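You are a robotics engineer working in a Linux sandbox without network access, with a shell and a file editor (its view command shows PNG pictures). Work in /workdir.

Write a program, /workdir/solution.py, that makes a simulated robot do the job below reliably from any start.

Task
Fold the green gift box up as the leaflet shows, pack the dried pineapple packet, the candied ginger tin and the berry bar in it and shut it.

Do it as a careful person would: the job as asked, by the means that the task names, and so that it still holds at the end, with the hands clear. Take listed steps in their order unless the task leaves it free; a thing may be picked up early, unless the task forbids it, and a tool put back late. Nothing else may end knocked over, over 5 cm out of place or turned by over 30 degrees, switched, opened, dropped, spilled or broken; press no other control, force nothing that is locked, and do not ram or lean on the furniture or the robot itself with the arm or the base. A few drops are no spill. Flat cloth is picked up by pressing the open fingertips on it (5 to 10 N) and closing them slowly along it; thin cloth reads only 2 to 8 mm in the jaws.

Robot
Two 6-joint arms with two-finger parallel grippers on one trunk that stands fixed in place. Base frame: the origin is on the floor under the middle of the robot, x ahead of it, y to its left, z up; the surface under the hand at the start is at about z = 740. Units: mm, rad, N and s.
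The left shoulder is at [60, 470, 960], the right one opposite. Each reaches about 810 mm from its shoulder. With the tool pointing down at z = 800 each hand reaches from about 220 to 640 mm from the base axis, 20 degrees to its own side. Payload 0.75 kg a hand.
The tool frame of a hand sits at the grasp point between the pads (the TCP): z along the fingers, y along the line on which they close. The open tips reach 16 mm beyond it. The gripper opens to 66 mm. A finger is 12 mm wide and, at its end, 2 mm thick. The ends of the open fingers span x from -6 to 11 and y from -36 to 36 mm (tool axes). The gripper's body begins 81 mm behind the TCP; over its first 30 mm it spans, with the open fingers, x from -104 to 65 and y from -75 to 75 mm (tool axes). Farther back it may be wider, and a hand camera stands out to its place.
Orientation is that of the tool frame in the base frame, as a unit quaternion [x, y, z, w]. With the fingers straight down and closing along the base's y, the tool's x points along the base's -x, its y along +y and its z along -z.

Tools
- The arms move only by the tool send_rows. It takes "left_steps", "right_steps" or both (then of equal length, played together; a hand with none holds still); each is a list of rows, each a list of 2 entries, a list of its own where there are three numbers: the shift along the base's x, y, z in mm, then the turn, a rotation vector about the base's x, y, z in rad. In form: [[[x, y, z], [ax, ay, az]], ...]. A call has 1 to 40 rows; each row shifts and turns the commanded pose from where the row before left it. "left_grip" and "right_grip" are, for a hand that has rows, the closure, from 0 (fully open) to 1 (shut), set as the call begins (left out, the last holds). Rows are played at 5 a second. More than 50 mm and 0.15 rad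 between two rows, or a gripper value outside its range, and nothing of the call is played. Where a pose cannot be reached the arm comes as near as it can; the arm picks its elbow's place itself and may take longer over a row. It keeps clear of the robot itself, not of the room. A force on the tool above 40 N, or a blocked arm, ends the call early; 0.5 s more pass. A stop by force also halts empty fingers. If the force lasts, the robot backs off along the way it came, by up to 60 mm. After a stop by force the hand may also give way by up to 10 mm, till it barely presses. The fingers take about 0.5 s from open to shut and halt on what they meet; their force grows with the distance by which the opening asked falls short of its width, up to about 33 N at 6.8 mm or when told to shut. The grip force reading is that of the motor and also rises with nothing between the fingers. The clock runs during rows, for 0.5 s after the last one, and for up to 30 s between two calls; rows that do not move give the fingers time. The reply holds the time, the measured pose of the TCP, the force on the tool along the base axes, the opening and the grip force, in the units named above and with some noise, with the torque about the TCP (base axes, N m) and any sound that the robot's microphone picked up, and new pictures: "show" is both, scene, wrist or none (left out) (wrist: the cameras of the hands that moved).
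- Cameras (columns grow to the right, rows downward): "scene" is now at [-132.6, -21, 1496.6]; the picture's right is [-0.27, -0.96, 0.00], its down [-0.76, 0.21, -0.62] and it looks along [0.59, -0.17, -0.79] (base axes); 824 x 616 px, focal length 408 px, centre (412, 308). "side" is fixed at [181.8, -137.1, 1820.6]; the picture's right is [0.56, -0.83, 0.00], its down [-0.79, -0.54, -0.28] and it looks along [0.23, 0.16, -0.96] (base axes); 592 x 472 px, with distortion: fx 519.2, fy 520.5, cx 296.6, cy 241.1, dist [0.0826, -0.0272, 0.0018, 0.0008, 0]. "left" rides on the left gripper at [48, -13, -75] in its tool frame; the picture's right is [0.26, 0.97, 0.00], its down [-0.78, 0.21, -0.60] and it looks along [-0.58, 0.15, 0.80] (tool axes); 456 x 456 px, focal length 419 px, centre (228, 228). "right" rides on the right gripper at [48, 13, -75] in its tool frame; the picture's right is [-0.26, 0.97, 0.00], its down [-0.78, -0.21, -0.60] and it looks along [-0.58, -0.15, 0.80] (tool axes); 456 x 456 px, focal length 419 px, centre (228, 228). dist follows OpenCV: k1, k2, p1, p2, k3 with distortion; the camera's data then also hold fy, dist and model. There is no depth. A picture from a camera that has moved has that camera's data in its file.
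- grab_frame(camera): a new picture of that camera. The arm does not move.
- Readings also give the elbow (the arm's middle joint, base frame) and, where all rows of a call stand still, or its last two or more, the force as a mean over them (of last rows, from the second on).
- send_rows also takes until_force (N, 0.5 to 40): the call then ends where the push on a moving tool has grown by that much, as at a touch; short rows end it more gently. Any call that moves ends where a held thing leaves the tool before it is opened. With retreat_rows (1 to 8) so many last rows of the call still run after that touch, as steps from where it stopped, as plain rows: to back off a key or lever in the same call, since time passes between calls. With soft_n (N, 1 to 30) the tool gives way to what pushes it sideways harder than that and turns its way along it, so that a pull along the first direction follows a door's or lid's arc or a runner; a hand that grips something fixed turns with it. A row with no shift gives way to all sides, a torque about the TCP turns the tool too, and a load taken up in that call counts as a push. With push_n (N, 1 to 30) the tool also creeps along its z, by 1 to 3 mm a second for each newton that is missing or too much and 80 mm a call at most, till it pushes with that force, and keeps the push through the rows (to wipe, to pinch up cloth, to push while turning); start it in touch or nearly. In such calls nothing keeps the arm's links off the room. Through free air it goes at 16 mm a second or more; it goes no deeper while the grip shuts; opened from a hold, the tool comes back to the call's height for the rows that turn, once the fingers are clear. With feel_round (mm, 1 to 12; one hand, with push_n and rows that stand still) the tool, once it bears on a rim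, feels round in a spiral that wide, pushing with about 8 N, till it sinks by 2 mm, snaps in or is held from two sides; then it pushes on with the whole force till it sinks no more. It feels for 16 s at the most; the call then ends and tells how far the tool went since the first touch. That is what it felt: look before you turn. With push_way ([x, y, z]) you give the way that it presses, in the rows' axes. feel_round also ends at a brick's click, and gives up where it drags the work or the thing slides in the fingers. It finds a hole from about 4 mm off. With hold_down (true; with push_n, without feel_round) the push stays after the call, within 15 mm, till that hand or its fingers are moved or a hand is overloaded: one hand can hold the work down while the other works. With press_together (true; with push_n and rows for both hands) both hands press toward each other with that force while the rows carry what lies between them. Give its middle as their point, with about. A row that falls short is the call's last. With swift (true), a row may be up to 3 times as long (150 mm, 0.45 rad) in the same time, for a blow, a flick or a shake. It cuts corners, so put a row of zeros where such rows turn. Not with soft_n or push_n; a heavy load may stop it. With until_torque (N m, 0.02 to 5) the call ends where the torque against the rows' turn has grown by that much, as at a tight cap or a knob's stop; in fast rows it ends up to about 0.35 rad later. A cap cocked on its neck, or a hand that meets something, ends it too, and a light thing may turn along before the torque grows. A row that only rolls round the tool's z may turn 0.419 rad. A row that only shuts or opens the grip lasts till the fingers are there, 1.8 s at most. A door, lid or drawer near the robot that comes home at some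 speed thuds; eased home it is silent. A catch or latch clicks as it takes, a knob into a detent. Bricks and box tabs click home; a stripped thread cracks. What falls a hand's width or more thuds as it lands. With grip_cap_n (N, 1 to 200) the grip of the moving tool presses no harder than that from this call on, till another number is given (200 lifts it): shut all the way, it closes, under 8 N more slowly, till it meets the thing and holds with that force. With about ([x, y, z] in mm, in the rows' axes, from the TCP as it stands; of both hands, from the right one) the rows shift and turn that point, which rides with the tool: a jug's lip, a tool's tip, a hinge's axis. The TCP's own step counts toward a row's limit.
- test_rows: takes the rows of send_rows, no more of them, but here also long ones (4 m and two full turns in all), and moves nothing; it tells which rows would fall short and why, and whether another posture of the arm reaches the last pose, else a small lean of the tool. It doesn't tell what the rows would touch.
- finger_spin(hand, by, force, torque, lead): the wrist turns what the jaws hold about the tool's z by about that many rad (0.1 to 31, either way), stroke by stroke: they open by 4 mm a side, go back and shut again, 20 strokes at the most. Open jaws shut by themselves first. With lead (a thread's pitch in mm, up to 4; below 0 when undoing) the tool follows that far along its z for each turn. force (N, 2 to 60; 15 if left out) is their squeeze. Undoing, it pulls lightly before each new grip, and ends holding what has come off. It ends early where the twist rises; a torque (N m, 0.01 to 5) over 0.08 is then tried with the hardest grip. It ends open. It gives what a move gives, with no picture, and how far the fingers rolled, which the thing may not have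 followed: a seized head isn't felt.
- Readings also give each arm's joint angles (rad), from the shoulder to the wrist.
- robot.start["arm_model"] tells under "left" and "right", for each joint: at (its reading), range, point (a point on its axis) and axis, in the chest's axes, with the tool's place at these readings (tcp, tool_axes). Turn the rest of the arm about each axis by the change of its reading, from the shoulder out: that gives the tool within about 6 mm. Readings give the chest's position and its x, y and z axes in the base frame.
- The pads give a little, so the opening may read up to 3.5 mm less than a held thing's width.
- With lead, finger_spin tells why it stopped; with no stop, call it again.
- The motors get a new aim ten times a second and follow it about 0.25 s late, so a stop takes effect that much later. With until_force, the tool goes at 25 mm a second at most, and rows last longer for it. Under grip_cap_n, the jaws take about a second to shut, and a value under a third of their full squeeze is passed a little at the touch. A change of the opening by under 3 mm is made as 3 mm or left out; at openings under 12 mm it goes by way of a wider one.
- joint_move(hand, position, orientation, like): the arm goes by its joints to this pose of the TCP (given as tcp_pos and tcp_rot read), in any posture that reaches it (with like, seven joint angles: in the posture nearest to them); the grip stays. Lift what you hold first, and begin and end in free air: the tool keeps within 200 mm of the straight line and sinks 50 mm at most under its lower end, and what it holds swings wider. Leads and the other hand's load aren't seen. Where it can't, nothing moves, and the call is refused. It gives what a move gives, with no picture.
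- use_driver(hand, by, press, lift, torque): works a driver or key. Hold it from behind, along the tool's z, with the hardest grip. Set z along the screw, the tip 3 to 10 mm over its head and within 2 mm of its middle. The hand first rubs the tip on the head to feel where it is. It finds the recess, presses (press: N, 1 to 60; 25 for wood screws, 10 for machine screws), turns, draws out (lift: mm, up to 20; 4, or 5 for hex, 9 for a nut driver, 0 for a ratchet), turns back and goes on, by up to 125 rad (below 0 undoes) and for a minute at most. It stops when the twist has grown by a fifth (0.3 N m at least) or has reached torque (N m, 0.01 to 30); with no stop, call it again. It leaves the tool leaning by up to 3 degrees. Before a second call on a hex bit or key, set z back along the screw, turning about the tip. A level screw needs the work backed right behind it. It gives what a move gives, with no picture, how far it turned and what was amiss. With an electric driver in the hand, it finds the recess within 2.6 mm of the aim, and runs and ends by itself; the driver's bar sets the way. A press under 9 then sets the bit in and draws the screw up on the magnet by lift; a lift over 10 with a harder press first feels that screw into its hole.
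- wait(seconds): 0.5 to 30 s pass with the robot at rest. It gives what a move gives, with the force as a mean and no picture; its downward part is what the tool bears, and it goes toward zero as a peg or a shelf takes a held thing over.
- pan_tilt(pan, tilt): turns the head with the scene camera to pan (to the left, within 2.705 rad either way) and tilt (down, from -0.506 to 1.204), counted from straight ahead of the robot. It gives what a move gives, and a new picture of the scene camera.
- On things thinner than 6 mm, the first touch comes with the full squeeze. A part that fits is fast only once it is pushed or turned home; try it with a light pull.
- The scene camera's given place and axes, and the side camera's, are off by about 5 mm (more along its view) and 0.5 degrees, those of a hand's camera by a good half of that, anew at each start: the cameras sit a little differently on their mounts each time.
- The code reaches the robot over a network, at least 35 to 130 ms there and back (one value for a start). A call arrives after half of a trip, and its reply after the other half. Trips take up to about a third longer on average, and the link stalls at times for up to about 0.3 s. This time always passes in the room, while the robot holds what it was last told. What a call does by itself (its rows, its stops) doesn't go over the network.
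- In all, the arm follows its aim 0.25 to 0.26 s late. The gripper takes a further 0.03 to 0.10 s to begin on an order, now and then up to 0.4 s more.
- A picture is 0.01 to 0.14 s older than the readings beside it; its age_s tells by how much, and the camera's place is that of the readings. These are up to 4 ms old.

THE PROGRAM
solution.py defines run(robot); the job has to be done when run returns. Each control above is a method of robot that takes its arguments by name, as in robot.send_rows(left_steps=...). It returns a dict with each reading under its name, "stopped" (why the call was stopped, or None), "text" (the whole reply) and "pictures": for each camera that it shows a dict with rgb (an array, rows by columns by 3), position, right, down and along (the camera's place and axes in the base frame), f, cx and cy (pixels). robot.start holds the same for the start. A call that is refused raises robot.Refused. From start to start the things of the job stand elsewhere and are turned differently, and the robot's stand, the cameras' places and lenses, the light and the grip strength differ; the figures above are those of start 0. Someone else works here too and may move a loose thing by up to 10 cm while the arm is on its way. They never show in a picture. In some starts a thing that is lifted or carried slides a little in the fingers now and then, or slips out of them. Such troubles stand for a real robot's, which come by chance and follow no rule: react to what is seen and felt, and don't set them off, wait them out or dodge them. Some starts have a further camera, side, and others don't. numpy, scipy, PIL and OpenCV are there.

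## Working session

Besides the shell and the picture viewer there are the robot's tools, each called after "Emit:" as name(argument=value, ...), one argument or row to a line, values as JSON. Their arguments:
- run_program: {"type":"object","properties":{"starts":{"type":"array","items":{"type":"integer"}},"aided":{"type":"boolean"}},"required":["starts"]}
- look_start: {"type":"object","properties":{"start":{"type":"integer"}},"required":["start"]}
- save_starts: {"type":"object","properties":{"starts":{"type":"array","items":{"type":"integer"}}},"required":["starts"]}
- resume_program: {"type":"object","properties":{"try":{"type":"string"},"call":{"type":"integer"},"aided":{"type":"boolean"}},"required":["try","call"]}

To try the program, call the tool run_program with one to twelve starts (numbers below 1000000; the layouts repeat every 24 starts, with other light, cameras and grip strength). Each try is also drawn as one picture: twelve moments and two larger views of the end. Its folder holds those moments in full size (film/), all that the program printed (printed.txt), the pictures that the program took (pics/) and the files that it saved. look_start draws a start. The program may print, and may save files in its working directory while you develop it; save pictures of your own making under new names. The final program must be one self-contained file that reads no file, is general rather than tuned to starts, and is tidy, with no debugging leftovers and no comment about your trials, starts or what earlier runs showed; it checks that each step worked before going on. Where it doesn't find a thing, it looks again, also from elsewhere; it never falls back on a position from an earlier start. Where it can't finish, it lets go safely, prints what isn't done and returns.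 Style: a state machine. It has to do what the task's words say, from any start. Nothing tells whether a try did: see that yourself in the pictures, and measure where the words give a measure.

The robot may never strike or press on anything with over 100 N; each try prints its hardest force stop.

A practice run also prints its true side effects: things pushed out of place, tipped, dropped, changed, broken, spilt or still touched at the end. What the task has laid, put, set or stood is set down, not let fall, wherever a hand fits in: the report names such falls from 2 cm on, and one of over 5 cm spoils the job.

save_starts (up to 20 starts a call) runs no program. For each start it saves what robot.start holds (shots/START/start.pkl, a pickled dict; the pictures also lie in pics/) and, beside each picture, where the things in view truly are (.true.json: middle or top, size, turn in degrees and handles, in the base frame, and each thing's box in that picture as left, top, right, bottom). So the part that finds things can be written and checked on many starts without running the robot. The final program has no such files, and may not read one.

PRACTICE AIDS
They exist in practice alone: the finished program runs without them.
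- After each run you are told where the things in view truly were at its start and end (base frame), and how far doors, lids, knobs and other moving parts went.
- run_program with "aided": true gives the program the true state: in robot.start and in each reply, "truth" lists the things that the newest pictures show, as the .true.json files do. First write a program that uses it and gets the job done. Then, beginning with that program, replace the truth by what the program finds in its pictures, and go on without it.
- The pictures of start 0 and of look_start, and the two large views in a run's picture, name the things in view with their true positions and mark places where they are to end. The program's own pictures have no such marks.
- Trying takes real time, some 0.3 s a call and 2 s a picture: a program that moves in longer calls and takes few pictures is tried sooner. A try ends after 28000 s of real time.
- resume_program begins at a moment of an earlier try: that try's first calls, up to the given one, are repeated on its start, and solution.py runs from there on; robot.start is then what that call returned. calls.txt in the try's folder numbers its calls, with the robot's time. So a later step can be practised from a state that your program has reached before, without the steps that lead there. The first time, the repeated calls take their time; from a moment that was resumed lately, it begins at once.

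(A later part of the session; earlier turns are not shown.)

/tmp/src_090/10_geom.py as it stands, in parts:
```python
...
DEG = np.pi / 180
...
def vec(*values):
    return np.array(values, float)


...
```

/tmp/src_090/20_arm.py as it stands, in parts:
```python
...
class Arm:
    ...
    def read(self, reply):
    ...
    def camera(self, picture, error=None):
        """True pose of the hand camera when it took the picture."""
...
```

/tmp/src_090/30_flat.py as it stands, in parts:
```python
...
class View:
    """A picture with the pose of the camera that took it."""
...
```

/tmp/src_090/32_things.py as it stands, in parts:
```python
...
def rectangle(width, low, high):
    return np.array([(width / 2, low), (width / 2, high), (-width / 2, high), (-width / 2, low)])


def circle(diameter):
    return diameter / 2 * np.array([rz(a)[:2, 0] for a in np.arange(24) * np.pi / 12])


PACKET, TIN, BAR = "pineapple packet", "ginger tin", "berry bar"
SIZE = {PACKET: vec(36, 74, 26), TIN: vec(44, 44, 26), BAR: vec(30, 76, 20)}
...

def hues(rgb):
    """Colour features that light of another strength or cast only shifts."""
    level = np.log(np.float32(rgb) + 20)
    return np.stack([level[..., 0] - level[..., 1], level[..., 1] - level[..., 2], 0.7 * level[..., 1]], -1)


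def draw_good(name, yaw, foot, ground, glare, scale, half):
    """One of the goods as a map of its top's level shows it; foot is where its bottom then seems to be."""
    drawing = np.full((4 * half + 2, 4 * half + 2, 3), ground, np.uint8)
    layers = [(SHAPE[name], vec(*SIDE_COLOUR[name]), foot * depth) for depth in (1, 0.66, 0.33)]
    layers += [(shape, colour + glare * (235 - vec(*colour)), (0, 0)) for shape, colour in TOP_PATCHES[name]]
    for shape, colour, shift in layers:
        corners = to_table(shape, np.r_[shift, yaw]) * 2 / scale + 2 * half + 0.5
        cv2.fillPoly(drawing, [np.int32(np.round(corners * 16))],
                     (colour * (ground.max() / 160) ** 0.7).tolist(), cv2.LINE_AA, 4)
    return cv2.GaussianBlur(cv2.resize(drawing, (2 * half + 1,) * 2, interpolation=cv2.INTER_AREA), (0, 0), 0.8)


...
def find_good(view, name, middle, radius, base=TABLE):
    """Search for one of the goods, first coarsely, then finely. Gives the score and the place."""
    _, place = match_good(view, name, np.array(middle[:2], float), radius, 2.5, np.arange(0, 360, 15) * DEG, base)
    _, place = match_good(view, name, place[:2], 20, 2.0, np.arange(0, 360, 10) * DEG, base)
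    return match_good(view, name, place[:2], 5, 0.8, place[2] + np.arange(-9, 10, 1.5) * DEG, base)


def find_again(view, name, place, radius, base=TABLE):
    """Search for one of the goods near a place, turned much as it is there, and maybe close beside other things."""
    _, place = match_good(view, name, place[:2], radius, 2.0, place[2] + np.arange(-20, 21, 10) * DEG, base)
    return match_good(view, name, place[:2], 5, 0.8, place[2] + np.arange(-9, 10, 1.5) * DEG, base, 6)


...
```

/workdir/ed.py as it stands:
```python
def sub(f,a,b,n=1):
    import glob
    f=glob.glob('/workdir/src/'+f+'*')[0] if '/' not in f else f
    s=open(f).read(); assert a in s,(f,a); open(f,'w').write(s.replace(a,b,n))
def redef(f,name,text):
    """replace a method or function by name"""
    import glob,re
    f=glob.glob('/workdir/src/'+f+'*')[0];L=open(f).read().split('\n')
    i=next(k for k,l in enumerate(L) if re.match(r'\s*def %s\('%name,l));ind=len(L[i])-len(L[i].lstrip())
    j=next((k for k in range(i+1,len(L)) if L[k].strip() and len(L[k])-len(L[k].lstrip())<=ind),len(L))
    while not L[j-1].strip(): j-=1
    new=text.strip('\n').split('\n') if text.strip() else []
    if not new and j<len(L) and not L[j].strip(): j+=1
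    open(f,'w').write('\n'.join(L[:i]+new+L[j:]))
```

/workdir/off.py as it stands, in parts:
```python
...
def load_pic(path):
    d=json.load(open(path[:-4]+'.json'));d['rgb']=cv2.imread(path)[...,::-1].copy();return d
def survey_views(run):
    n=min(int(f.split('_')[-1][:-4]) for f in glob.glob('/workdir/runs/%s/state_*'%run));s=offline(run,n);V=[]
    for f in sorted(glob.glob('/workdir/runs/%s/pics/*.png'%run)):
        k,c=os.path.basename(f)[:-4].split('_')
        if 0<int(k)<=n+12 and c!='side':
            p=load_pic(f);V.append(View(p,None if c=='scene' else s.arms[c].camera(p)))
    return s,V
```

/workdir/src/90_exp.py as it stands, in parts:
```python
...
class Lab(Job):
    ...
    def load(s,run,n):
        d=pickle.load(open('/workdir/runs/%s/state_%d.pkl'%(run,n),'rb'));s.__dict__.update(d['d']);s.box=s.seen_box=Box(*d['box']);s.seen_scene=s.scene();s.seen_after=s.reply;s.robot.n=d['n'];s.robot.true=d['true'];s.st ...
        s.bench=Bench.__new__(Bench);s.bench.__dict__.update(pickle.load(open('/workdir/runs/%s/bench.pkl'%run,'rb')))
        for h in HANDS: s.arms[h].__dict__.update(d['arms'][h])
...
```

Emit:
run_program(
  starts=[0,2,7,9,11,13],
  aided=true,
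)

```text
start 0: the program ran to its end; ended at 143 s after 39 calls; force stops 0; side effects: none; picture: runs/092_start0/film.png
truly, at the start (base frame, mm): green gift box middle [401.0, -179.0, 741.0], turned 171.0 degrees; dried pineapple packet middle [274.0, 81.0, 753.0], turned 158.0 degrees; green gift box inside top [400.0, -183.0, 742.0], turned 171.0 degrees; candied ginger tin middle [413.0, 166.0, 753.0], turned -12.0 degrees; berry bar middle [552.0, 23.0, 750.0], turned 62.0 degrees; green gift box back wall middle [388.0, -254.0, 741.0], turned to -0.0 degrees (shut 90.0, open 0.0); green gift box lid middle [376.0, -328.0, 741.0], turned to -0.0 degrees (shut 90.0, open 0.0); green gift box left back ear middle [493.0, -269.0, 741.0], turned to 0.0 degrees (shut 90.0, open 0.0); green gift box left lid wing middle [471.0, -345.0, 741.0], turned to 0.0 degrees (shut 90.0, open 0.0); green gift box tuck flap middle [365.0, -398.0, 741.0], turned to -0.0 degrees (shut 90.0, open 0.0); green gift box left outer wall middle [510.0, -197.0, 741.0], turned to -0.0 degrees (shut 90.0, open 0.0); green gift box right lid wing middle [282.0, -314.0, 741.0], turned to 0.0 degrees (shut 90.0, open 0.0); green gift box right back ear middle [285.0, -235.0, 741.0], turned to 0.0 degrees (shut 90.0, open 0.0); green gift box left wall top middle [537.0, -201.0, 741.0], turned to -0.0 degrees (shut 90.0, open 0.0); chard marker middle [365.0, 275.0, 775.0], turned -90.0 degrees; green gift box left inner wall middle [564.0, -206.0, 741.0], turned to -0.0 degrees (shut 90.0, open 0.0)
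truly, at the end (base frame, mm): green gift box middle [401.0, -179.0, 741.0], turned 171.0 degrees; dried pineapple packet middle [274.0, 81.0, 753.0], turned 158.0 degrees; green gift box inside top [400.0, -183.0, 742.0], turned 171.0 degrees; candied ginger tin middle [413.0, 166.0, 753.0], turned -12.0 degrees; berry bar middle [552.0, 23.0, 750.0], turned 62.0 degrees; chard marker middle [365.0, 275.0, 775.0], turned -90.0 degrees; kale marker middle [415.0, 275.0, 775.0], turned -90.0 degrees; level float middle [275.0, 315.0, 781.0], turned -90.0 degrees; filler cap middle [280.0, 240.0, 749.0], turned -90.0 degrees; green gift box right lid wing middle [282.0, -314.0, 741.0], turned to 0.0 degrees (shut 90.0, open 0.0); green gift box lid middle [376.0, -328.0, 741.0], turned to -0.0 degrees (shut 90.0, open 0.0); green gift box right back ear middle [285.0, -235.0, 741.0], turned to 0.0 degrees (shut 90.0, open 0.0); lamp post middle [531.0, 248.0, 835.0], turned -90.0 degrees; basil marker middle [465.0, 275.0, 775.0], turned -90.0 degrees; green gift box back wall middle [388.0, -254.0, 741.0], turned to -0.0 degrees (shut 90.0, open 0.0); lamp post middle [531.0, 302.0, 835.0], turned -90.0 degrees
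truly, parts that move: green gift box back wall turns from 90 (shut) to 0 (open) degrees: -0 at the start, -0 to -0 on the way, -0 at the end; green gift box lid turns from 90 (shut) to 0 (open) degrees: -0 at the start, -0 to -0 on the way, -0 at the end; green gift box left back ear turns from 90 (shut) to 0 (open) degrees: 0 at the start, 0 to 0 on the way, 0 at the end; green gift box left lid wing turns from 90 (shut) to 0 (open) degrees: 0 at the start, 0 to 0 on the way, 0 at the end; green gift box tuck flap turns from 90 (shut) to 0 (open) degrees: -0 at the start, -0 to -0 on the way, -0 at the end; green gift box left outer wall turns from 90 (shut) to 0 (open) degrees: -0 at the start, -0 to -0 on the way, -0 at the end; green gift box right lid wing turns from 90 (shut) to 0 (open) degrees: 0 at the start, 0 to 0 on the way, 0 at the end; green gift box right back ear turns from 90 (shut) to 0 (open) degrees: 0 at the start, 0 to 0 on the way, 0 at the end

start 2: the program ran to its end; ended at 167 s after 54 calls; force stops 0; side effects: none; picture: runs/092_start2/film.png
truly, at the start (base frame, mm): green gift box middle [346.0, -117.0, 741.0], turned -50.0 degrees; dried pineapple packet middle [583.0, 198.0, 753.0], turned 57.0 degrees; green gift box inside top [349.0, -114.0, 742.0], turned -50.0 degrees; candied ginger tin middle [258.0, 305.0, 753.0], turned -146.0 degrees; berry bar middle [475.0, 267.0, 750.0], turned -52.0 degrees; green gift box back wall middle [404.0, -68.0, 741.0], turned to -0.0 degrees (shut 90.0, open 0.0); green gift box front wall middle [288.0, -166.0, 741.0], turned to 0.0 degrees (shut 90.0, open 0.0); green gift box left outer wall middle [274.0, -32.0, 741.0], turned to -0.0 degrees (shut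 90.0, open 0.0); green gift box left back ear middle [335.0, 11.0, 741.0], turned to 0.0 degrees (shut 90.0, open 0.0); green gift box left front ear middle [221.0, -84.0, 741.0], turned to -0.0 degrees (shut 90.0, open 0.0); green gift box left wall top middle [257.0, -11.0, 741.0], turned to -0.0 degrees (shut 90.0, open 0.0); green gift box right outer wall middle [417.0, -202.0, 741.0], turned to -0.0 degrees (shut 90.0, open 0.0); green gift box right back ear middle [470.0, -150.0, 741.0], turned to 0.0 degrees (shut 90.0, open 0.0); green gift box right front ear middle [356.0, -246.0, 741.0], turned to -0.0 degrees (shut 90.0, open 0.0); green gift box lid middle [461.0, -20.0, 741.0], turned to -0.0 degrees (shut 90.0, open 0.0); green gift box left inner wall middle [239.0, 9.0, 741.0], turned to -0.0 degrees (shut 90.0, open 0.0)
truly, at the end (base frame, mm): green gift box middle [346.0, -117.0, 741.0], turned -50.0 degrees; dried pineapple packet middle [583.0, 198.0, 753.0], turned 57.0 degrees; green gift box inside top [349.0, -114.0, 742.0], turned -50.0 degrees; candied ginger tin middle [258.0, 305.0, 753.0], turned -146.0 degrees; berry bar middle [470.0, 268.0, 755.0], turned 120.0 degrees; lamp post middle [531.0, 398.0, 835.0], turned -90.0 degrees; green gift box left lid wing middle [401.0, 55.0, 741.0], turned to 0.0 degrees (shut 90.0, open 0.0); green gift box tuck flap middle [516.0, 26.0, 741.0], turned to -0.0 degrees (shut 90.0, open 0.0); basil marker middle [465.0, 425.0, 775.0], turned -90.0 degrees; kale marker middle [415.0, 425.0, 775.0], turned -90.0 degrees; parts holder middle [450.0, 425.0, 758.0], turned -90.0 degrees; lamp post middle [531.0, 452.0, 835.0], turned -90.0 degrees; chard marker middle [365.0, 425.0, 775.0],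 turned -90.0 degrees; green gift box lid middle [461.0, -20.0, 741.0], turned to -0.0 degrees (shut 90.0, open 0.0); leaflet middle [745.0, 181.0, 873.0], turned -91.0 degrees; green gift box left back ear middle [335.0, 11.0, 741.0], turned to 0.0 degrees (shut 90.0, open 0.0)
truly, parts that move: green gift box back wall turns from 90 (shut) to 0 (open) degrees: -0 at the start, -0 to -0 on the way, -0 at the end; green gift box front wall turns from 90 (shut) to 0 (open) degrees: 0 at the start, 0 to 0 on the way, 0 at the end; green gift box left outer wall turns from 90 (shut) to 0 (open) degrees: -0 at the start, -0 to -0 on the way, -0 at the end; green gift box left back ear turns from 90 (shut) to 0 (open) degrees: 0 at the start, 0 to 0 on the way, 0 at the end; green gift box left front ear turns from 90 (shut) to 0 (open) degrees: -0 at the start, -0 to -0 on the way, -0 at the end; green gift box left wall top turns from 90 (shut) to 0 (open) degrees: -0 at the start, -0 to -0 on the way, -0 at the end; green gift box right outer wall turns from 90 (shut) to 0 (open) degrees: -0 at the start, -0 to -0 on the way, -0 at the end; green gift box right back ear turns from 90 (shut) to 0 (open) degrees: 0 at the start, 0 to 0 on the way, 0 at the end

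start 7: the program ran to its end; ended at 148 s after 51 calls; force stops 0; side effects: none; picture: runs/092_start7/film.png
truly, at the start (base frame, mm): green gift box middle [427.0, -108.0, 741.0], turned -114.0 degrees; dried pineapple packet middle [396.0, 219.0, 753.0], turned -162.0 degrees; green gift box inside top [430.0, -109.0, 742.0], turned -114.0 degrees; candied ginger tin middle [598.0, 116.0, 753.0], turned -96.0 degrees; berry bar middle [522.0, 173.0, 750.0], turned -147.0 degrees; green gift box right front ear middle [316.0, -174.0, 741.0], turned to -0.0 degrees (shut 90.0, open 0.0); green gift box front wall middle [358.0, -77.0, 741.0], turned to 0.0 degrees (shut 90.0, open 0.0); green gift box right outer wall middle [382.0, -209.0, 741.0], turned to -0.0 degrees (shut 90.0, open 0.0); green gift box right wall top middle [371.0, -234.0, 741.0], turned to -0.0 degrees (shut 90.0, open 0.0); green gift box right inner wall middle [360.0, -258.0, 741.0], turned to -0.0 degrees (shut 90.0, open 0.0); green gift box right back ear middle [452.0, -234.0, 741.0], turned to 0.0 degrees (shut 90.0, open 0.0); green gift box back wall middle [496.0, -139.0, 741.0], turned to -0.0 degrees (shut 90.0, open 0.0); green gift box left front ear middle [401.0, 19.0, 741.0], turned to -0.0 degrees (shut 90.0, open 0.0); green gift box left outer wall middle [472.0, -6.0, 741.0], turned to -0.0 degrees (shut 90.0, open 0.0); green gift box left wall top middle [483.0, 19.0, 741.0], turned to -0.0 degrees (shut 90.0, open 0.0); green gift box right lid wing middle [527.0, -257.0, 741.0], turned to 0.0 degrees (shut 90.0, open 0.0)
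truly, at the end (base frame, mm): green gift box middle [427.0, -108.0, 741.0], turned -114.0 degrees; dried pineapple packet middle [399.0, 218.0, 753.0], turned -154.0 degrees; green gift box inside top [430.0, -109.0, 742.0], turned -114.0 degrees; candied ginger tin middle [598.0, 116.0, 753.0], turned -96.0 degrees; berry bar middle [522.0, 173.0, 750.0], turned -147.0 degrees; chard marker middle [365.0, 325.0, 775.0], turned -90.0 degrees; filler cap middle [280.0, 290.0, 749.0], turned -90.0 degrees; kale marker middle [415.0, 325.0, 775.0], turned -90.0 degrees; level float middle [275.0, 365.0, 781.0], turned -90.0 degrees; green gift box right inner wall middle [360.0, -258.0, 741.0], turned to -0.0 degrees (shut 90.0, open 0.0); lamp post middle [531.0, 298.0, 835.0], turned -90.0 degrees; green gift box right wall top middle [371.0, -234.0, 741.0], turned to -0.0 degrees (shut 90.0, open 0.0); basil marker middle [465.0, 325.0, 775.0], turned -90.0 degrees; lamp post middle [531.0, 352.0, 835.0], turned -90.0 degrees; green gift box right outer wall middle [382.0, -209.0, 741.0], turned to -0.0 degrees (shut 90.0, open 0.0); green gift box right front ear middle [316.0, -174.0, 741.0], turned to -0.0 degrees (shut 90.0, open 0.0)
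truly, parts that move: green gift box right front ear turns from 90 (shut) to 0 (open) degrees: -0 at the start, -0 to -0 on the way, -0 at the end; green gift box front wall turns from 90 (shut) to 0 (open) degrees: 0 at the start, 0 to 0 on the way, 0 at the end; green gift box right outer wall turns from 90 (shut) to 0 (open) degrees: -0 at the start, -0 to -0 on the way, -0 at the end; green gift box right wall top turns from 90 (shut) to 0 (open) degrees: -0 at the start, -0 to -0 on the way, -0 at the end; green gift box right inner wall turns from 90 (shut) to 0 (open) degrees: -0 at the start, -0 to -0 on the way, -0 at the end; green gift box right back ear turns from 90 (shut) to 0 (open) degrees: 0 at the start, 0 to 0 on the way, 0 at the end; green gift box back wall turns from 90 (shut) to 0 (open) degrees: -0 at the start, -0 to -0 on the way, -0 at the end; green gift box left front ear turns from 90 (shut) to 0 (open) degrees: -0 at the start, -0 to -0 on the way, -0 at the end

start 9: the program ran to its end; ended at 222 s after 69 calls; force stops 0; side effects: none; picture: runs/092_start9/film.png
truly, at the start (base frame, mm): green gift box middle [409.0, -41.0, 741.0], turned 170.0 degrees; dried pineapple packet middle [307.0, 228.0, 753.0], turned -5.0 degrees; green gift box inside top [408.0, -45.0, 742.0], turned 170.0 degrees; candied ginger tin middle [433.0, 268.0, 753.0], turned -8.0 degrees; berry bar middle [522.0, 284.0, 750.0], turned -50.0 degrees; lamp post middle [581.0, 398.0, 835.0], turned -90.0 degrees; green gift box right outer wall middle [299.0, -23.0, 741.0], turned to -0.0 degrees (shut 90.0, open 0.0); green gift box right front ear middle [317.0, 49.0, 741.0], turned to -0.0 degrees (shut 90.0, open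 0.0); green gift box right wall top middle [272.0, -18.0, 741.0], turned to -0.0 degrees (shut 90.0, open 0.0); green gift box front wall middle [421.0, 33.0, 741.0], turned to 0.0 degrees (shut 90.0, open 0.0); chard marker middle [415.0, 425.0, 775.0], turned -90.0 degrees; green gift box right back ear middle [293.0, -97.0, 741.0], turned to 0.0 degrees (shut 90.0, open 0.0); kale marker middle [465.0, 425.0, 775.0], turned -90.0 degrees; green gift box right inner wall middle [246.0, -14.0, 741.0], turned to -0.0 degrees (shut 90.0, open 0.0); green gift box back wall middle [396.0, -116.0, 741.0], turned to -0.0 degrees (shut 90.0, open 0.0); lamp post middle [581.0, 452.0, 835.0], turned -90.0 degrees
truly, at the end (base frame, mm): green gift box middle [409.0, -41.0, 741.0], turned 170.0 degrees; dried pineapple packet middle [315.0, 225.0, 758.0], turned -7.0 degrees; green gift box inside top [408.0, -45.0, 742.0], turned 170.0 degrees; candied ginger tin middle [430.0, 266.0, 762.0], turned -1.0 degrees; berry bar middle [522.0, 284.0, 750.0], turned -50.0 degrees; green gift box tuck flap middle [372.0, -261.0, 741.0], turned to -0.0 degrees (shut 90.0, open 0.0); filler cap middle [330.0, 390.0, 749.0], turned -90.0 degrees; green gift box right lid wing middle [289.0, -176.0, 741.0], turned to 0.0 degrees (shut 90.0, open 0.0); green gift box lid middle [384.0, -190.0, 741.0], turned to -0.0 degrees (shut 90.0, open 0.0); chard marker middle [415.0, 425.0, 775.0], turned -90.0 degrees; vent cap middle [470.0, -375.0, 750.0], turned -90.0 degrees; level float middle [325.0, 465.0, 781.0], turned -90.0 degrees; kale marker middle [465.0, 425.0, 775.0], turned -90.0 degrees; green gift box left lid wing middle [478.0, -208.0, 741.0], turned to 0.0 degrees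 (shut 90.0, open 0.0); green gift box right back ear middle [293.0, -97.0, 741.0], turned to 0.0 degrees (shut 90.0, open 0.0); green gift box back wall middle [396.0, -116.0, 741.0], turned to -0.0 degrees (shut 90.0, open 0.0)
truly, parts that move: green gift box right outer wall turns from 90 (shut) to 0 (open) degrees: -0 at the start, -0 to -0 on the way, -0 at the end; green gift box right front ear turns from 90 (shut) to 0 (open) degrees: -0 at the start, -0 to -0 on the way, -0 at the end; green gift box right wall top turns from 90 (shut) to 0 (open) degrees: -0 at the start, -0 to -0 on the way, -0 at the end; green gift box front wall turns from 90 (shut) to 0 (open) degrees: 0 at the start, 0 to 0 on the way, 0 at the end; green gift box right back ear turns from 90 (shut) to 0 (open) degrees: 0 at the start, 0 to 0 on the way, 0 at the end; green gift box right inner wall turns from 90 (shut) to 0 (open) degrees: -0 at the start, -0 to -0 on the way, -0 at the end; green gift box back wall turns from 90 (shut) to 0 (open) degrees: -0 at the start, -0 to -0 on the way, -0 at the end; green gift box right lid wing turns from 90 (shut) to 0 (open) degrees: 0 at the start, 0 to 0 on the way, 0 at the end

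start 11: the program ran to its end; ended at 187 s after 61 calls; force stops 0; side effects: none; picture: runs/092_start11/film.png
truly, at the start (base frame, mm): green gift box middle [385.0, -115.0, 741.0], turned -119.0 degrees; dried pineapple packet middle [349.0, 198.0, 753.0], turned -146.0 degrees; green gift box inside top [389.0, -117.0, 742.0], turned -119.0 degrees; candied ginger tin middle [528.0, 168.0, 753.0], turned 15.0 degrees; berry bar middle [344.0, 99.0, 750.0], turned -102.0 degrees; green gift box right outer wall middle [332.0, -212.0, 741.0], turned to -0.0 degrees (shut 90.0, open 0.0); green gift box back wall middle [452.0, -151.0, 741.0], turned to -0.0 degrees (shut 90.0, open 0.0); green gift box right back ear middle [400.0, -243.0, 741.0], turned to 0.0 degrees (shut 90.0, open 0.0); green gift box right wall top middle [319.0, -236.0, 741.0], turned to -0.0 degrees (shut 90.0, open 0.0); green gift box front wall middle [319.0, -78.0, 741.0], turned to 0.0 degrees (shut 90.0, open 0.0); green gift box right front ear middle [269.0, -171.0, 741.0], turned to -0.0 degrees (shut 90.0, open 0.0); green gift box right inner wall middle [306.0, -259.0, 741.0], turned to -0.0 degrees (shut 90.0, open 0.0); green gift box lid middle [517.0, -187.0, 741.0], turned to -0.0 degrees (shut 90.0, open 0.0); green gift box right lid wing middle [473.0, -272.0, 741.0], turned to 0.0 degrees (shut 90.0, open 0.0); green gift box left outer wall middle [439.0, -18.0, 741.0], turned to -0.0 degrees (shut 90.0, open 0.0); green gift box left back ear middle [501.0, -58.0, 741.0], turned to 0.0 degrees (shut 90.0, open 0.0)
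truly, at the end (base frame, mm): green gift box middle [385.0, -115.0, 741.0], turned -119.0 degrees; dried pineapple packet middle [435.0, 206.0, 753.0], turned -143.0 degrees; green gift box inside top [389.0, -117.0, 742.0], turned -119.0 degrees; candied ginger tin middle [528.0, 168.0, 753.0], turned 15.0 degrees; berry bar middle [341.0, 90.0, 755.0], turned 136.0 degrees; green gift box left front ear middle [371.0, 13.0, 741.0], turned to -0.0 degrees (shut 90.0, open 0.0); green gift box left inner wall middle [465.0, 30.0, 741.0], turned to -0.0 degrees (shut 90.0, open 0.0); green gift box left wall top middle [452.0, 6.0, 741.0], turned to -0.0 degrees (shut 90.0, open 0.0); green gift box left outer wall middle [439.0, -18.0, 741.0], turned to -0.0 degrees (shut 90.0, open 0.0); green gift box front wall middle [319.0, -78.0, 741.0], turned to 0.0 degrees (shut 90.0, open 0.0); filler cap middle [330.0, 290.0, 749.0], turned -90.0 degrees; green gift box left back ear middle [501.0, -58.0, 741.0], turned to 0.0 degrees (shut 90.0, open 0.0); chard marker middle [415.0, 325.0, 775.0], turned -90.0 degrees; kale marker middle [465.0, 325.0, 775.0], turned -90.0 degrees; green gift box right inner wall middle [306.0, -259.0, 741.0], turned to -0.0 degrees (shut 90.0, open 0.0); level float middle [325.0, 365.0, 781.0], turned -90.0 degrees
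truly, parts that move: green gift box right outer wall turns from 90 (shut) to 0 (open) degrees: -0 at the start, -0 to -0 on the way, -0 at the end; green gift box back wall turns from 90 (shut) to 0 (open) degrees: -0 at the start, -0 to -0 on the way, -0 at the end; green gift box right back ear turns from 90 (shut) to 0 (open) degrees: 0 at the start, 0 to 0 on the way, 0 at the end; green gift box right wall top turns from 90 (shut) to 0 (open) degrees: -0 at the start, -0 to -0 on the way, -0 at the end; green gift box front wall turns from 90 (shut) to 0 (open) degrees: 0 at the start, 0 to 0 on the way, 0 at the end; green gift box right front ear turns from 90 (shut) to 0 (open) degrees: -0 at the start, -0 to -0 on the way, -0 at the end; green gift box right inner wall turns from 90 (shut) to 0 (open) degrees: -0 at the start, -0 to -0 on the way, -0 at the end; green gift box lid turns from 90 (shut) to 0 (open) degrees: -0 at the start, -0 to -0 on the way, -0 at the end

start 13: the program ran to its end; ended at 217 s after 70 calls; force stops 0; side effects: none; picture: runs/092_start13/film.png
truly, at the start (base frame, mm): green gift box middle [369.0, -69.0, 741.0], turned -118.0 degrees; dried pineapple packet middle [332.0, 263.0, 753.0], turned 144.0 degrees; green gift box inside top [372.0, -71.0, 742.0], turned -118.0 degrees; candied ginger tin middle [323.0, 142.0, 753.0], turned 168.0 degrees; berry bar middle [585.0, 86.0, 750.0], turned -156.0 degrees; green gift box right outer wall middle [317.0, -167.0, 741.0], turned to -0.0 degrees (shut 90.0, open 0.0); green gift box right wall top middle [304.0, -191.0, 741.0], turned to -0.0 degrees (shut 90.0, open 0.0); green gift box right front ear middle [253.0, -127.0, 741.0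], turned to -0.0 degrees (shut 90.0, open 0.0); green gift box right back ear middle [385.0, -197.0, 741.0], turned to 0.0 degrees (shut 90.0, open 0.0); green gift box right inner wall middle [291.0, -215.0, 741.0], turned to -0.0 degrees (shut 90.0, open 0.0); green gift box front wall middle [302.0, -34.0, 741.0], turned to 0.0 degrees (shut 90.0, open 0.0); green gift box back wall middle [436.0, -105.0, 741.0], turned to -0.0 degrees (shut 90.0, open 0.0); green gift box right lid wing middle [458.0, -226.0, 741.0], turned to 0.0 degrees (shut 90.0, open 0.0); green gift box lid middle [502.0, -140.0, 741.0], turned to -0.0 degrees (shut 90.0, open 0.0); lamp post middle [531.0, 348.0, 835.0], turned -90.0 degrees; chard marker middle [365.0, 375.0, 775.0], turned -90.0 degrees
truly, at the end (base frame, mm): green gift box middle [369.0, -69.0, 741.0], turned -118.0 degrees; dried pineapple packet middle [332.0, 256.0, 753.0], turned 137.0 degrees; green gift box inside top [372.0, -71.0, 742.0], turned -118.0 degrees; candied ginger tin middle [323.0, 142.0, 762.0], turned 152.0 degrees; berry bar middle [585.0, 86.0, 750.0], turned -156.0 degrees; chard marker middle [365.0, 375.0, 775.0], turned -90.0 degrees; filler cap middle [280.0, 340.0, 749.0], turned -90.0 degrees; kale marker middle [415.0, 375.0, 775.0], turned -90.0 degrees; lamp post middle [531.0, 348.0, 835.0], turned -90.0 degrees; green gift box right inner wall middle [291.0, -215.0, 741.0], turned to -0.0 degrees (shut 90.0, open 0.0); green gift box right wall top middle [304.0, -191.0, 741.0], turned to -0.0 degrees (shut 90.0, open 0.0); basil marker middle [465.0, 375.0, 775.0], turned -90.0 degrees; green gift box right back ear middle [385.0, -197.0, 741.0], turned to 0.0 degrees (shut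 90.0, open 0.0); vent cap middle [420.0, -425.0, 750.0], turned -90.0 degrees; level float middle [275.0, 415.0, 781.0], turned -90.0 degrees; lamp post middle [531.0, 402.0, 835.0], turned -90.0 degrees
truly, parts that move: green gift box right outer wall turns from 90 (shut) to 0 (open) degrees: -0 at the start, -0 to -0 on the way, -0 at the end; green gift box right wall top turns from 90 (shut) to 0 (open) degrees: -0 at the start, -0 to -0 on the way, -0 at the end; green gift box right front ear turns from 90 (shut) to 0 (open) degrees: -0 at the start, -0 to -0 on the way, -0 at the end; green gift box right back ear turns from 90 (shut) to 0 (open) degrees: 0 at the start, 0 to 0 on the way, 0 at the end; green gift box right inner wall turns from 90 (shut) to 0 (open) degrees: -0 at the start, -0 to -0 on the way, -0 at the end; green gift box front wall turns from 90 (shut) to 0 (open) degrees: 0 at the start, 0 to 0 on the way, 0 at the end; green gift box back wall turns from 90 (shut) to 0 (open) degrees: -0 at the start, -0 to -0 on the way, -0 at the end; green gift box right lid wing turns from 90 (shut) to 0 (open) degrees: 0 at the start, 0 to 0 on the way, 0 at the end
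```

```bash
cd /workdir && grep -h 'tipped\|cannot\|^F \|ABORT' runs/092*/out.txt; python3 - <<'E'
import pickle,glob,cv2,numpy as np
ims=[]
for f in sorted(glob.glob('runs/092*/tipped.pkl')):
    for name,kind,pic,pose,t in pickle.load(open(f,'rb')):
        if t[4]<45: continue
        at,ax=pose;l=(np.r_[t[:3]]-at)@ax;u,v=np.int32(l[:2]/l[2]*pic['f']+228)
        im=cv2.copyMakeBorder(pic['rgb'][...,::-1],150,150,150,150,0)
        r=75 if kind=='above' else 150
        ims.append(cv2.resize(im[v+150-r:v+150+r,u+150-r:u+150+r],(225,225)))
while len(ims)%8: ims.append(ims[0]*0)
cv2.imwrite('v/a.png',np.vstack([np.hstack(ims[k:k+8]) for k in range(0,len(ims),8)]))
E
```

```text
cannot tip pineapple packet
cannot tip ginger tin
cannot tip berry bar
F the pineapple packet is not where it was
cannot tip ginger tin
tipped berry bar [343.29  88.57 755.   136.    90.  ]
F a move fell short: stopped in row 5 (left hand): the held thing left the tool; the commanded pose is now the measured one
tipped ginger tin [315.4  152.82 762.   152.    86.  ]
cannot tip berry bar
cannot tip pineapple packet
cannot tip ginger tin
F a move fell short: stopped in row 17 (left hand): the held thing left the tool; the commanded pose is now the measured one
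F a move fell short: stopped in row 5 (left hand): the held thing left the tool; the commanded pose is now the measured one
cannot tip ginger tin
cannot tip berry bar
tipped pineapple packet [324.86 224.18 758.    -7.    90.  ]
tipped ginger tin [439.86 265.18 762.    -1.    86.  ]
cannot tip berry bar
```

View /workdir/v/a.png

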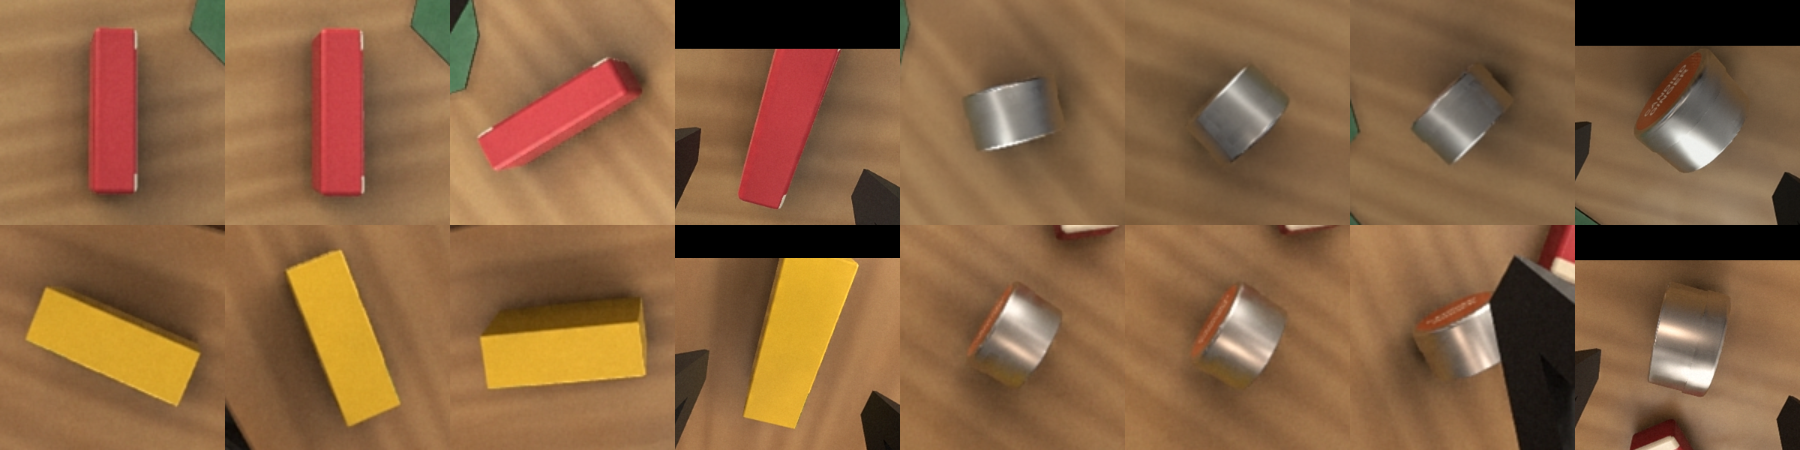

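```bash
cd /workdir && cp -r src /tmp/src_091 && python3 - <<'E'
exec(open('/workdir/ed.py').read())
s=open('src/32_things.py').read()
a=s.index('PACKET, TIN, BAR = ');b=s.index('def hues')
s=s[:a]+'''GOODS = PACKET, TIN, BAR = "pineapple packet", "ginger tin", "berry bar"
TIPPED = {name: name + " on its side" for name in GOODS}  # what they are called after a fall that leaves them so
KIND = {lying: name for name in GOODS for lying in (name, TIPPED[name])}
SIZE = {PACKET: vec(36, 74, 26), TIN: vec(44, 44, 26), BAR: vec(30, 76, 20)}
SIZE |= {TIPPED[name]: SIZE[name][::-1] for name in GOODS}
SHAPE = {name: circle(44) if name == TIN else rectangle(size[0], -size[1] / 2, size[1] / 2) for name, size in SIZE.items()}
SIDE_COLOUR = {PACKET: (130, 100, 15), TIN: (110, 78, 48), BAR: (120, 28, 28)}
TOP_PATCHES = {
    PACKET: [(SHAPE[PACKET], (205, 170, 35)), (rectangle(36, 17, 37), (60, 130, 70))],
    TIN: [(SHAPE[TIN], (200, 190, 180)), (circle(38), (200, 70, 35)), (circle(22), (205, 110, 75))],
    BAR: [(SHAPE[BAR], (215, 200, 170)), (rectangle(28, -30, 30), (175, 40, 50)), (rectangle(8, -26, 26), (195, 115, 110))],
    TIPPED[PACKET]: [(SHAPE[TIPPED[PACKET]], (205, 170, 35))],
    TIPPED[TIN]: [(rectangle(26, -17, 17), (125, 118, 110)), (rectangle(26, -6, 6), (175, 168, 158))],
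    TIPPED[BAR]: [(SHAPE[TIPPED[BAR]], (175, 40, 50))]}


'''+s[b:]
s=s.replace("vec(*SIDE_COLOUR[name])","vec(*SIDE_COLOUR[KIND[name]])")
open('src/32_things.py','w').write(s)
E
cat > /tmp/c3.py <<'E'
exec(open('/workdir/off.py').read())
data=[]
for f in sorted(glob.glob('/workdir/runs/092*/tipped.pkl')): data+=[d for d in pickle.load(open(f,'rb')) if d[4][4]>45]
s,V=survey_views('091_start94')
for k in (542,):
    p=load_pic('/workdir/runs/091_start94/pics/%d_left.png'%k);data.append((TIN,'above',p,s.arms[LEFT].camera(p),vec(529.57,114.31,762,-123,86)))
s,V=survey_views('090_start40')
for k in (92,93,97,98):
    p=load_pic('/workdir/runs/090_start40/pics/%03d_left.png'%k);data.append((PACKET,'above',p,s.arms[LEFT].camera(p),vec(559.2,-26.4,758,148,90)))
def ev(only=None):
  last=None
  for name,kind,pic,pose,t in data:
    if only and name!=only: continue
    v=View(pic,pose)
    if kind=='above':
        a=find_good(v,name,t[:2],150);b=find_good(v,TIPPED[name],t[:2],150);last=last if last is not None and np.linalg.norm(last[:2]-t[:2])<20 else b[1]
        print(name[:6],kind,'flat %.2f'%a[0],(a[1][:2]-t[:2]).round(),'tipped %.2f'%b[0],(b[1][:2]-t[:2]).round(1),round(b[1][2]/DEG)%180)
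    else:
        b=find_again(v,TIPPED[name],last,20);print(name[:6],kind,'%.2f'%b[0],(b[1][:2]-t[:2]).round(1),round(b[1][2]/DEG)%180)
if __name__=='__main__' and len(sys.argv)==1: ev()
E
python3 /tmp/c3.py
```

```text
berry  above flat 0.57 [ 4. -0.] tipped 0.88 [0.  0.8] 75
berry  above flat 0.58 [-5.  2.] tipped 0.89 [0.  0.8] 75
berry  above flat 0.59 [ 9. -1.] tipped 0.87 [0.  0.8] 76
berry  near 0.66 [-4.4  1.6] 77
ginger above flat 0.05 [  27. -137.] tipped 0.74 [0.  2.5] 58
ginger above flat 0.23 [ 58. -60.] tipped 0.74 [0.8 1.7] 62
ginger above flat 0.31 [ 44. -38.] tipped 0.76 [-3.3  3.8] 61
ginger near 0.74 [2.  1.7] 60
pineap above flat 0.60 [  4. -19.] tipped 0.88 [2.5 0.8] 173
pineap above flat 0.61 [  3. -21.] tipped 0.89 [1.7 0. ] 173
pineap above flat 0.64 [  6. -20.] tipped 0.86 [1.7 0.8] 173
pineap near 0.75 [2.5 0.4] 175
ginger above flat 0.33 [81. 12.] tipped 0.69 [ 2.5 -1.3] 91
ginger above flat 0.32 [99. 27.] tipped 0.69 [ 3.  -0.4] 92
ginger above flat 0.29 [78. 15.] tipped 0.70 [-97.5 118.7] 101
ginger near 0.64 [ 0.1 -1.3] 80
ginger above flat 0.28 [89. -2.] tipped 0.74 [ 0.  -1.7] 81
pineap above flat 0.65 [ 4. -2.] tipped 0.85 [ 2.5 -1.3] 158
pineap above flat 0.59 [ 6. -2.] tipped 0.89 [ 2.5 -1.3] 158
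pineap above flat 0.59 [ 6. -2.] tipped 0.90 [ 2.5 -1.3] 158
pineap above flat 0.61 [ -2. -22.] tipped 0.91 [ 2.5 -1.7] 158
```

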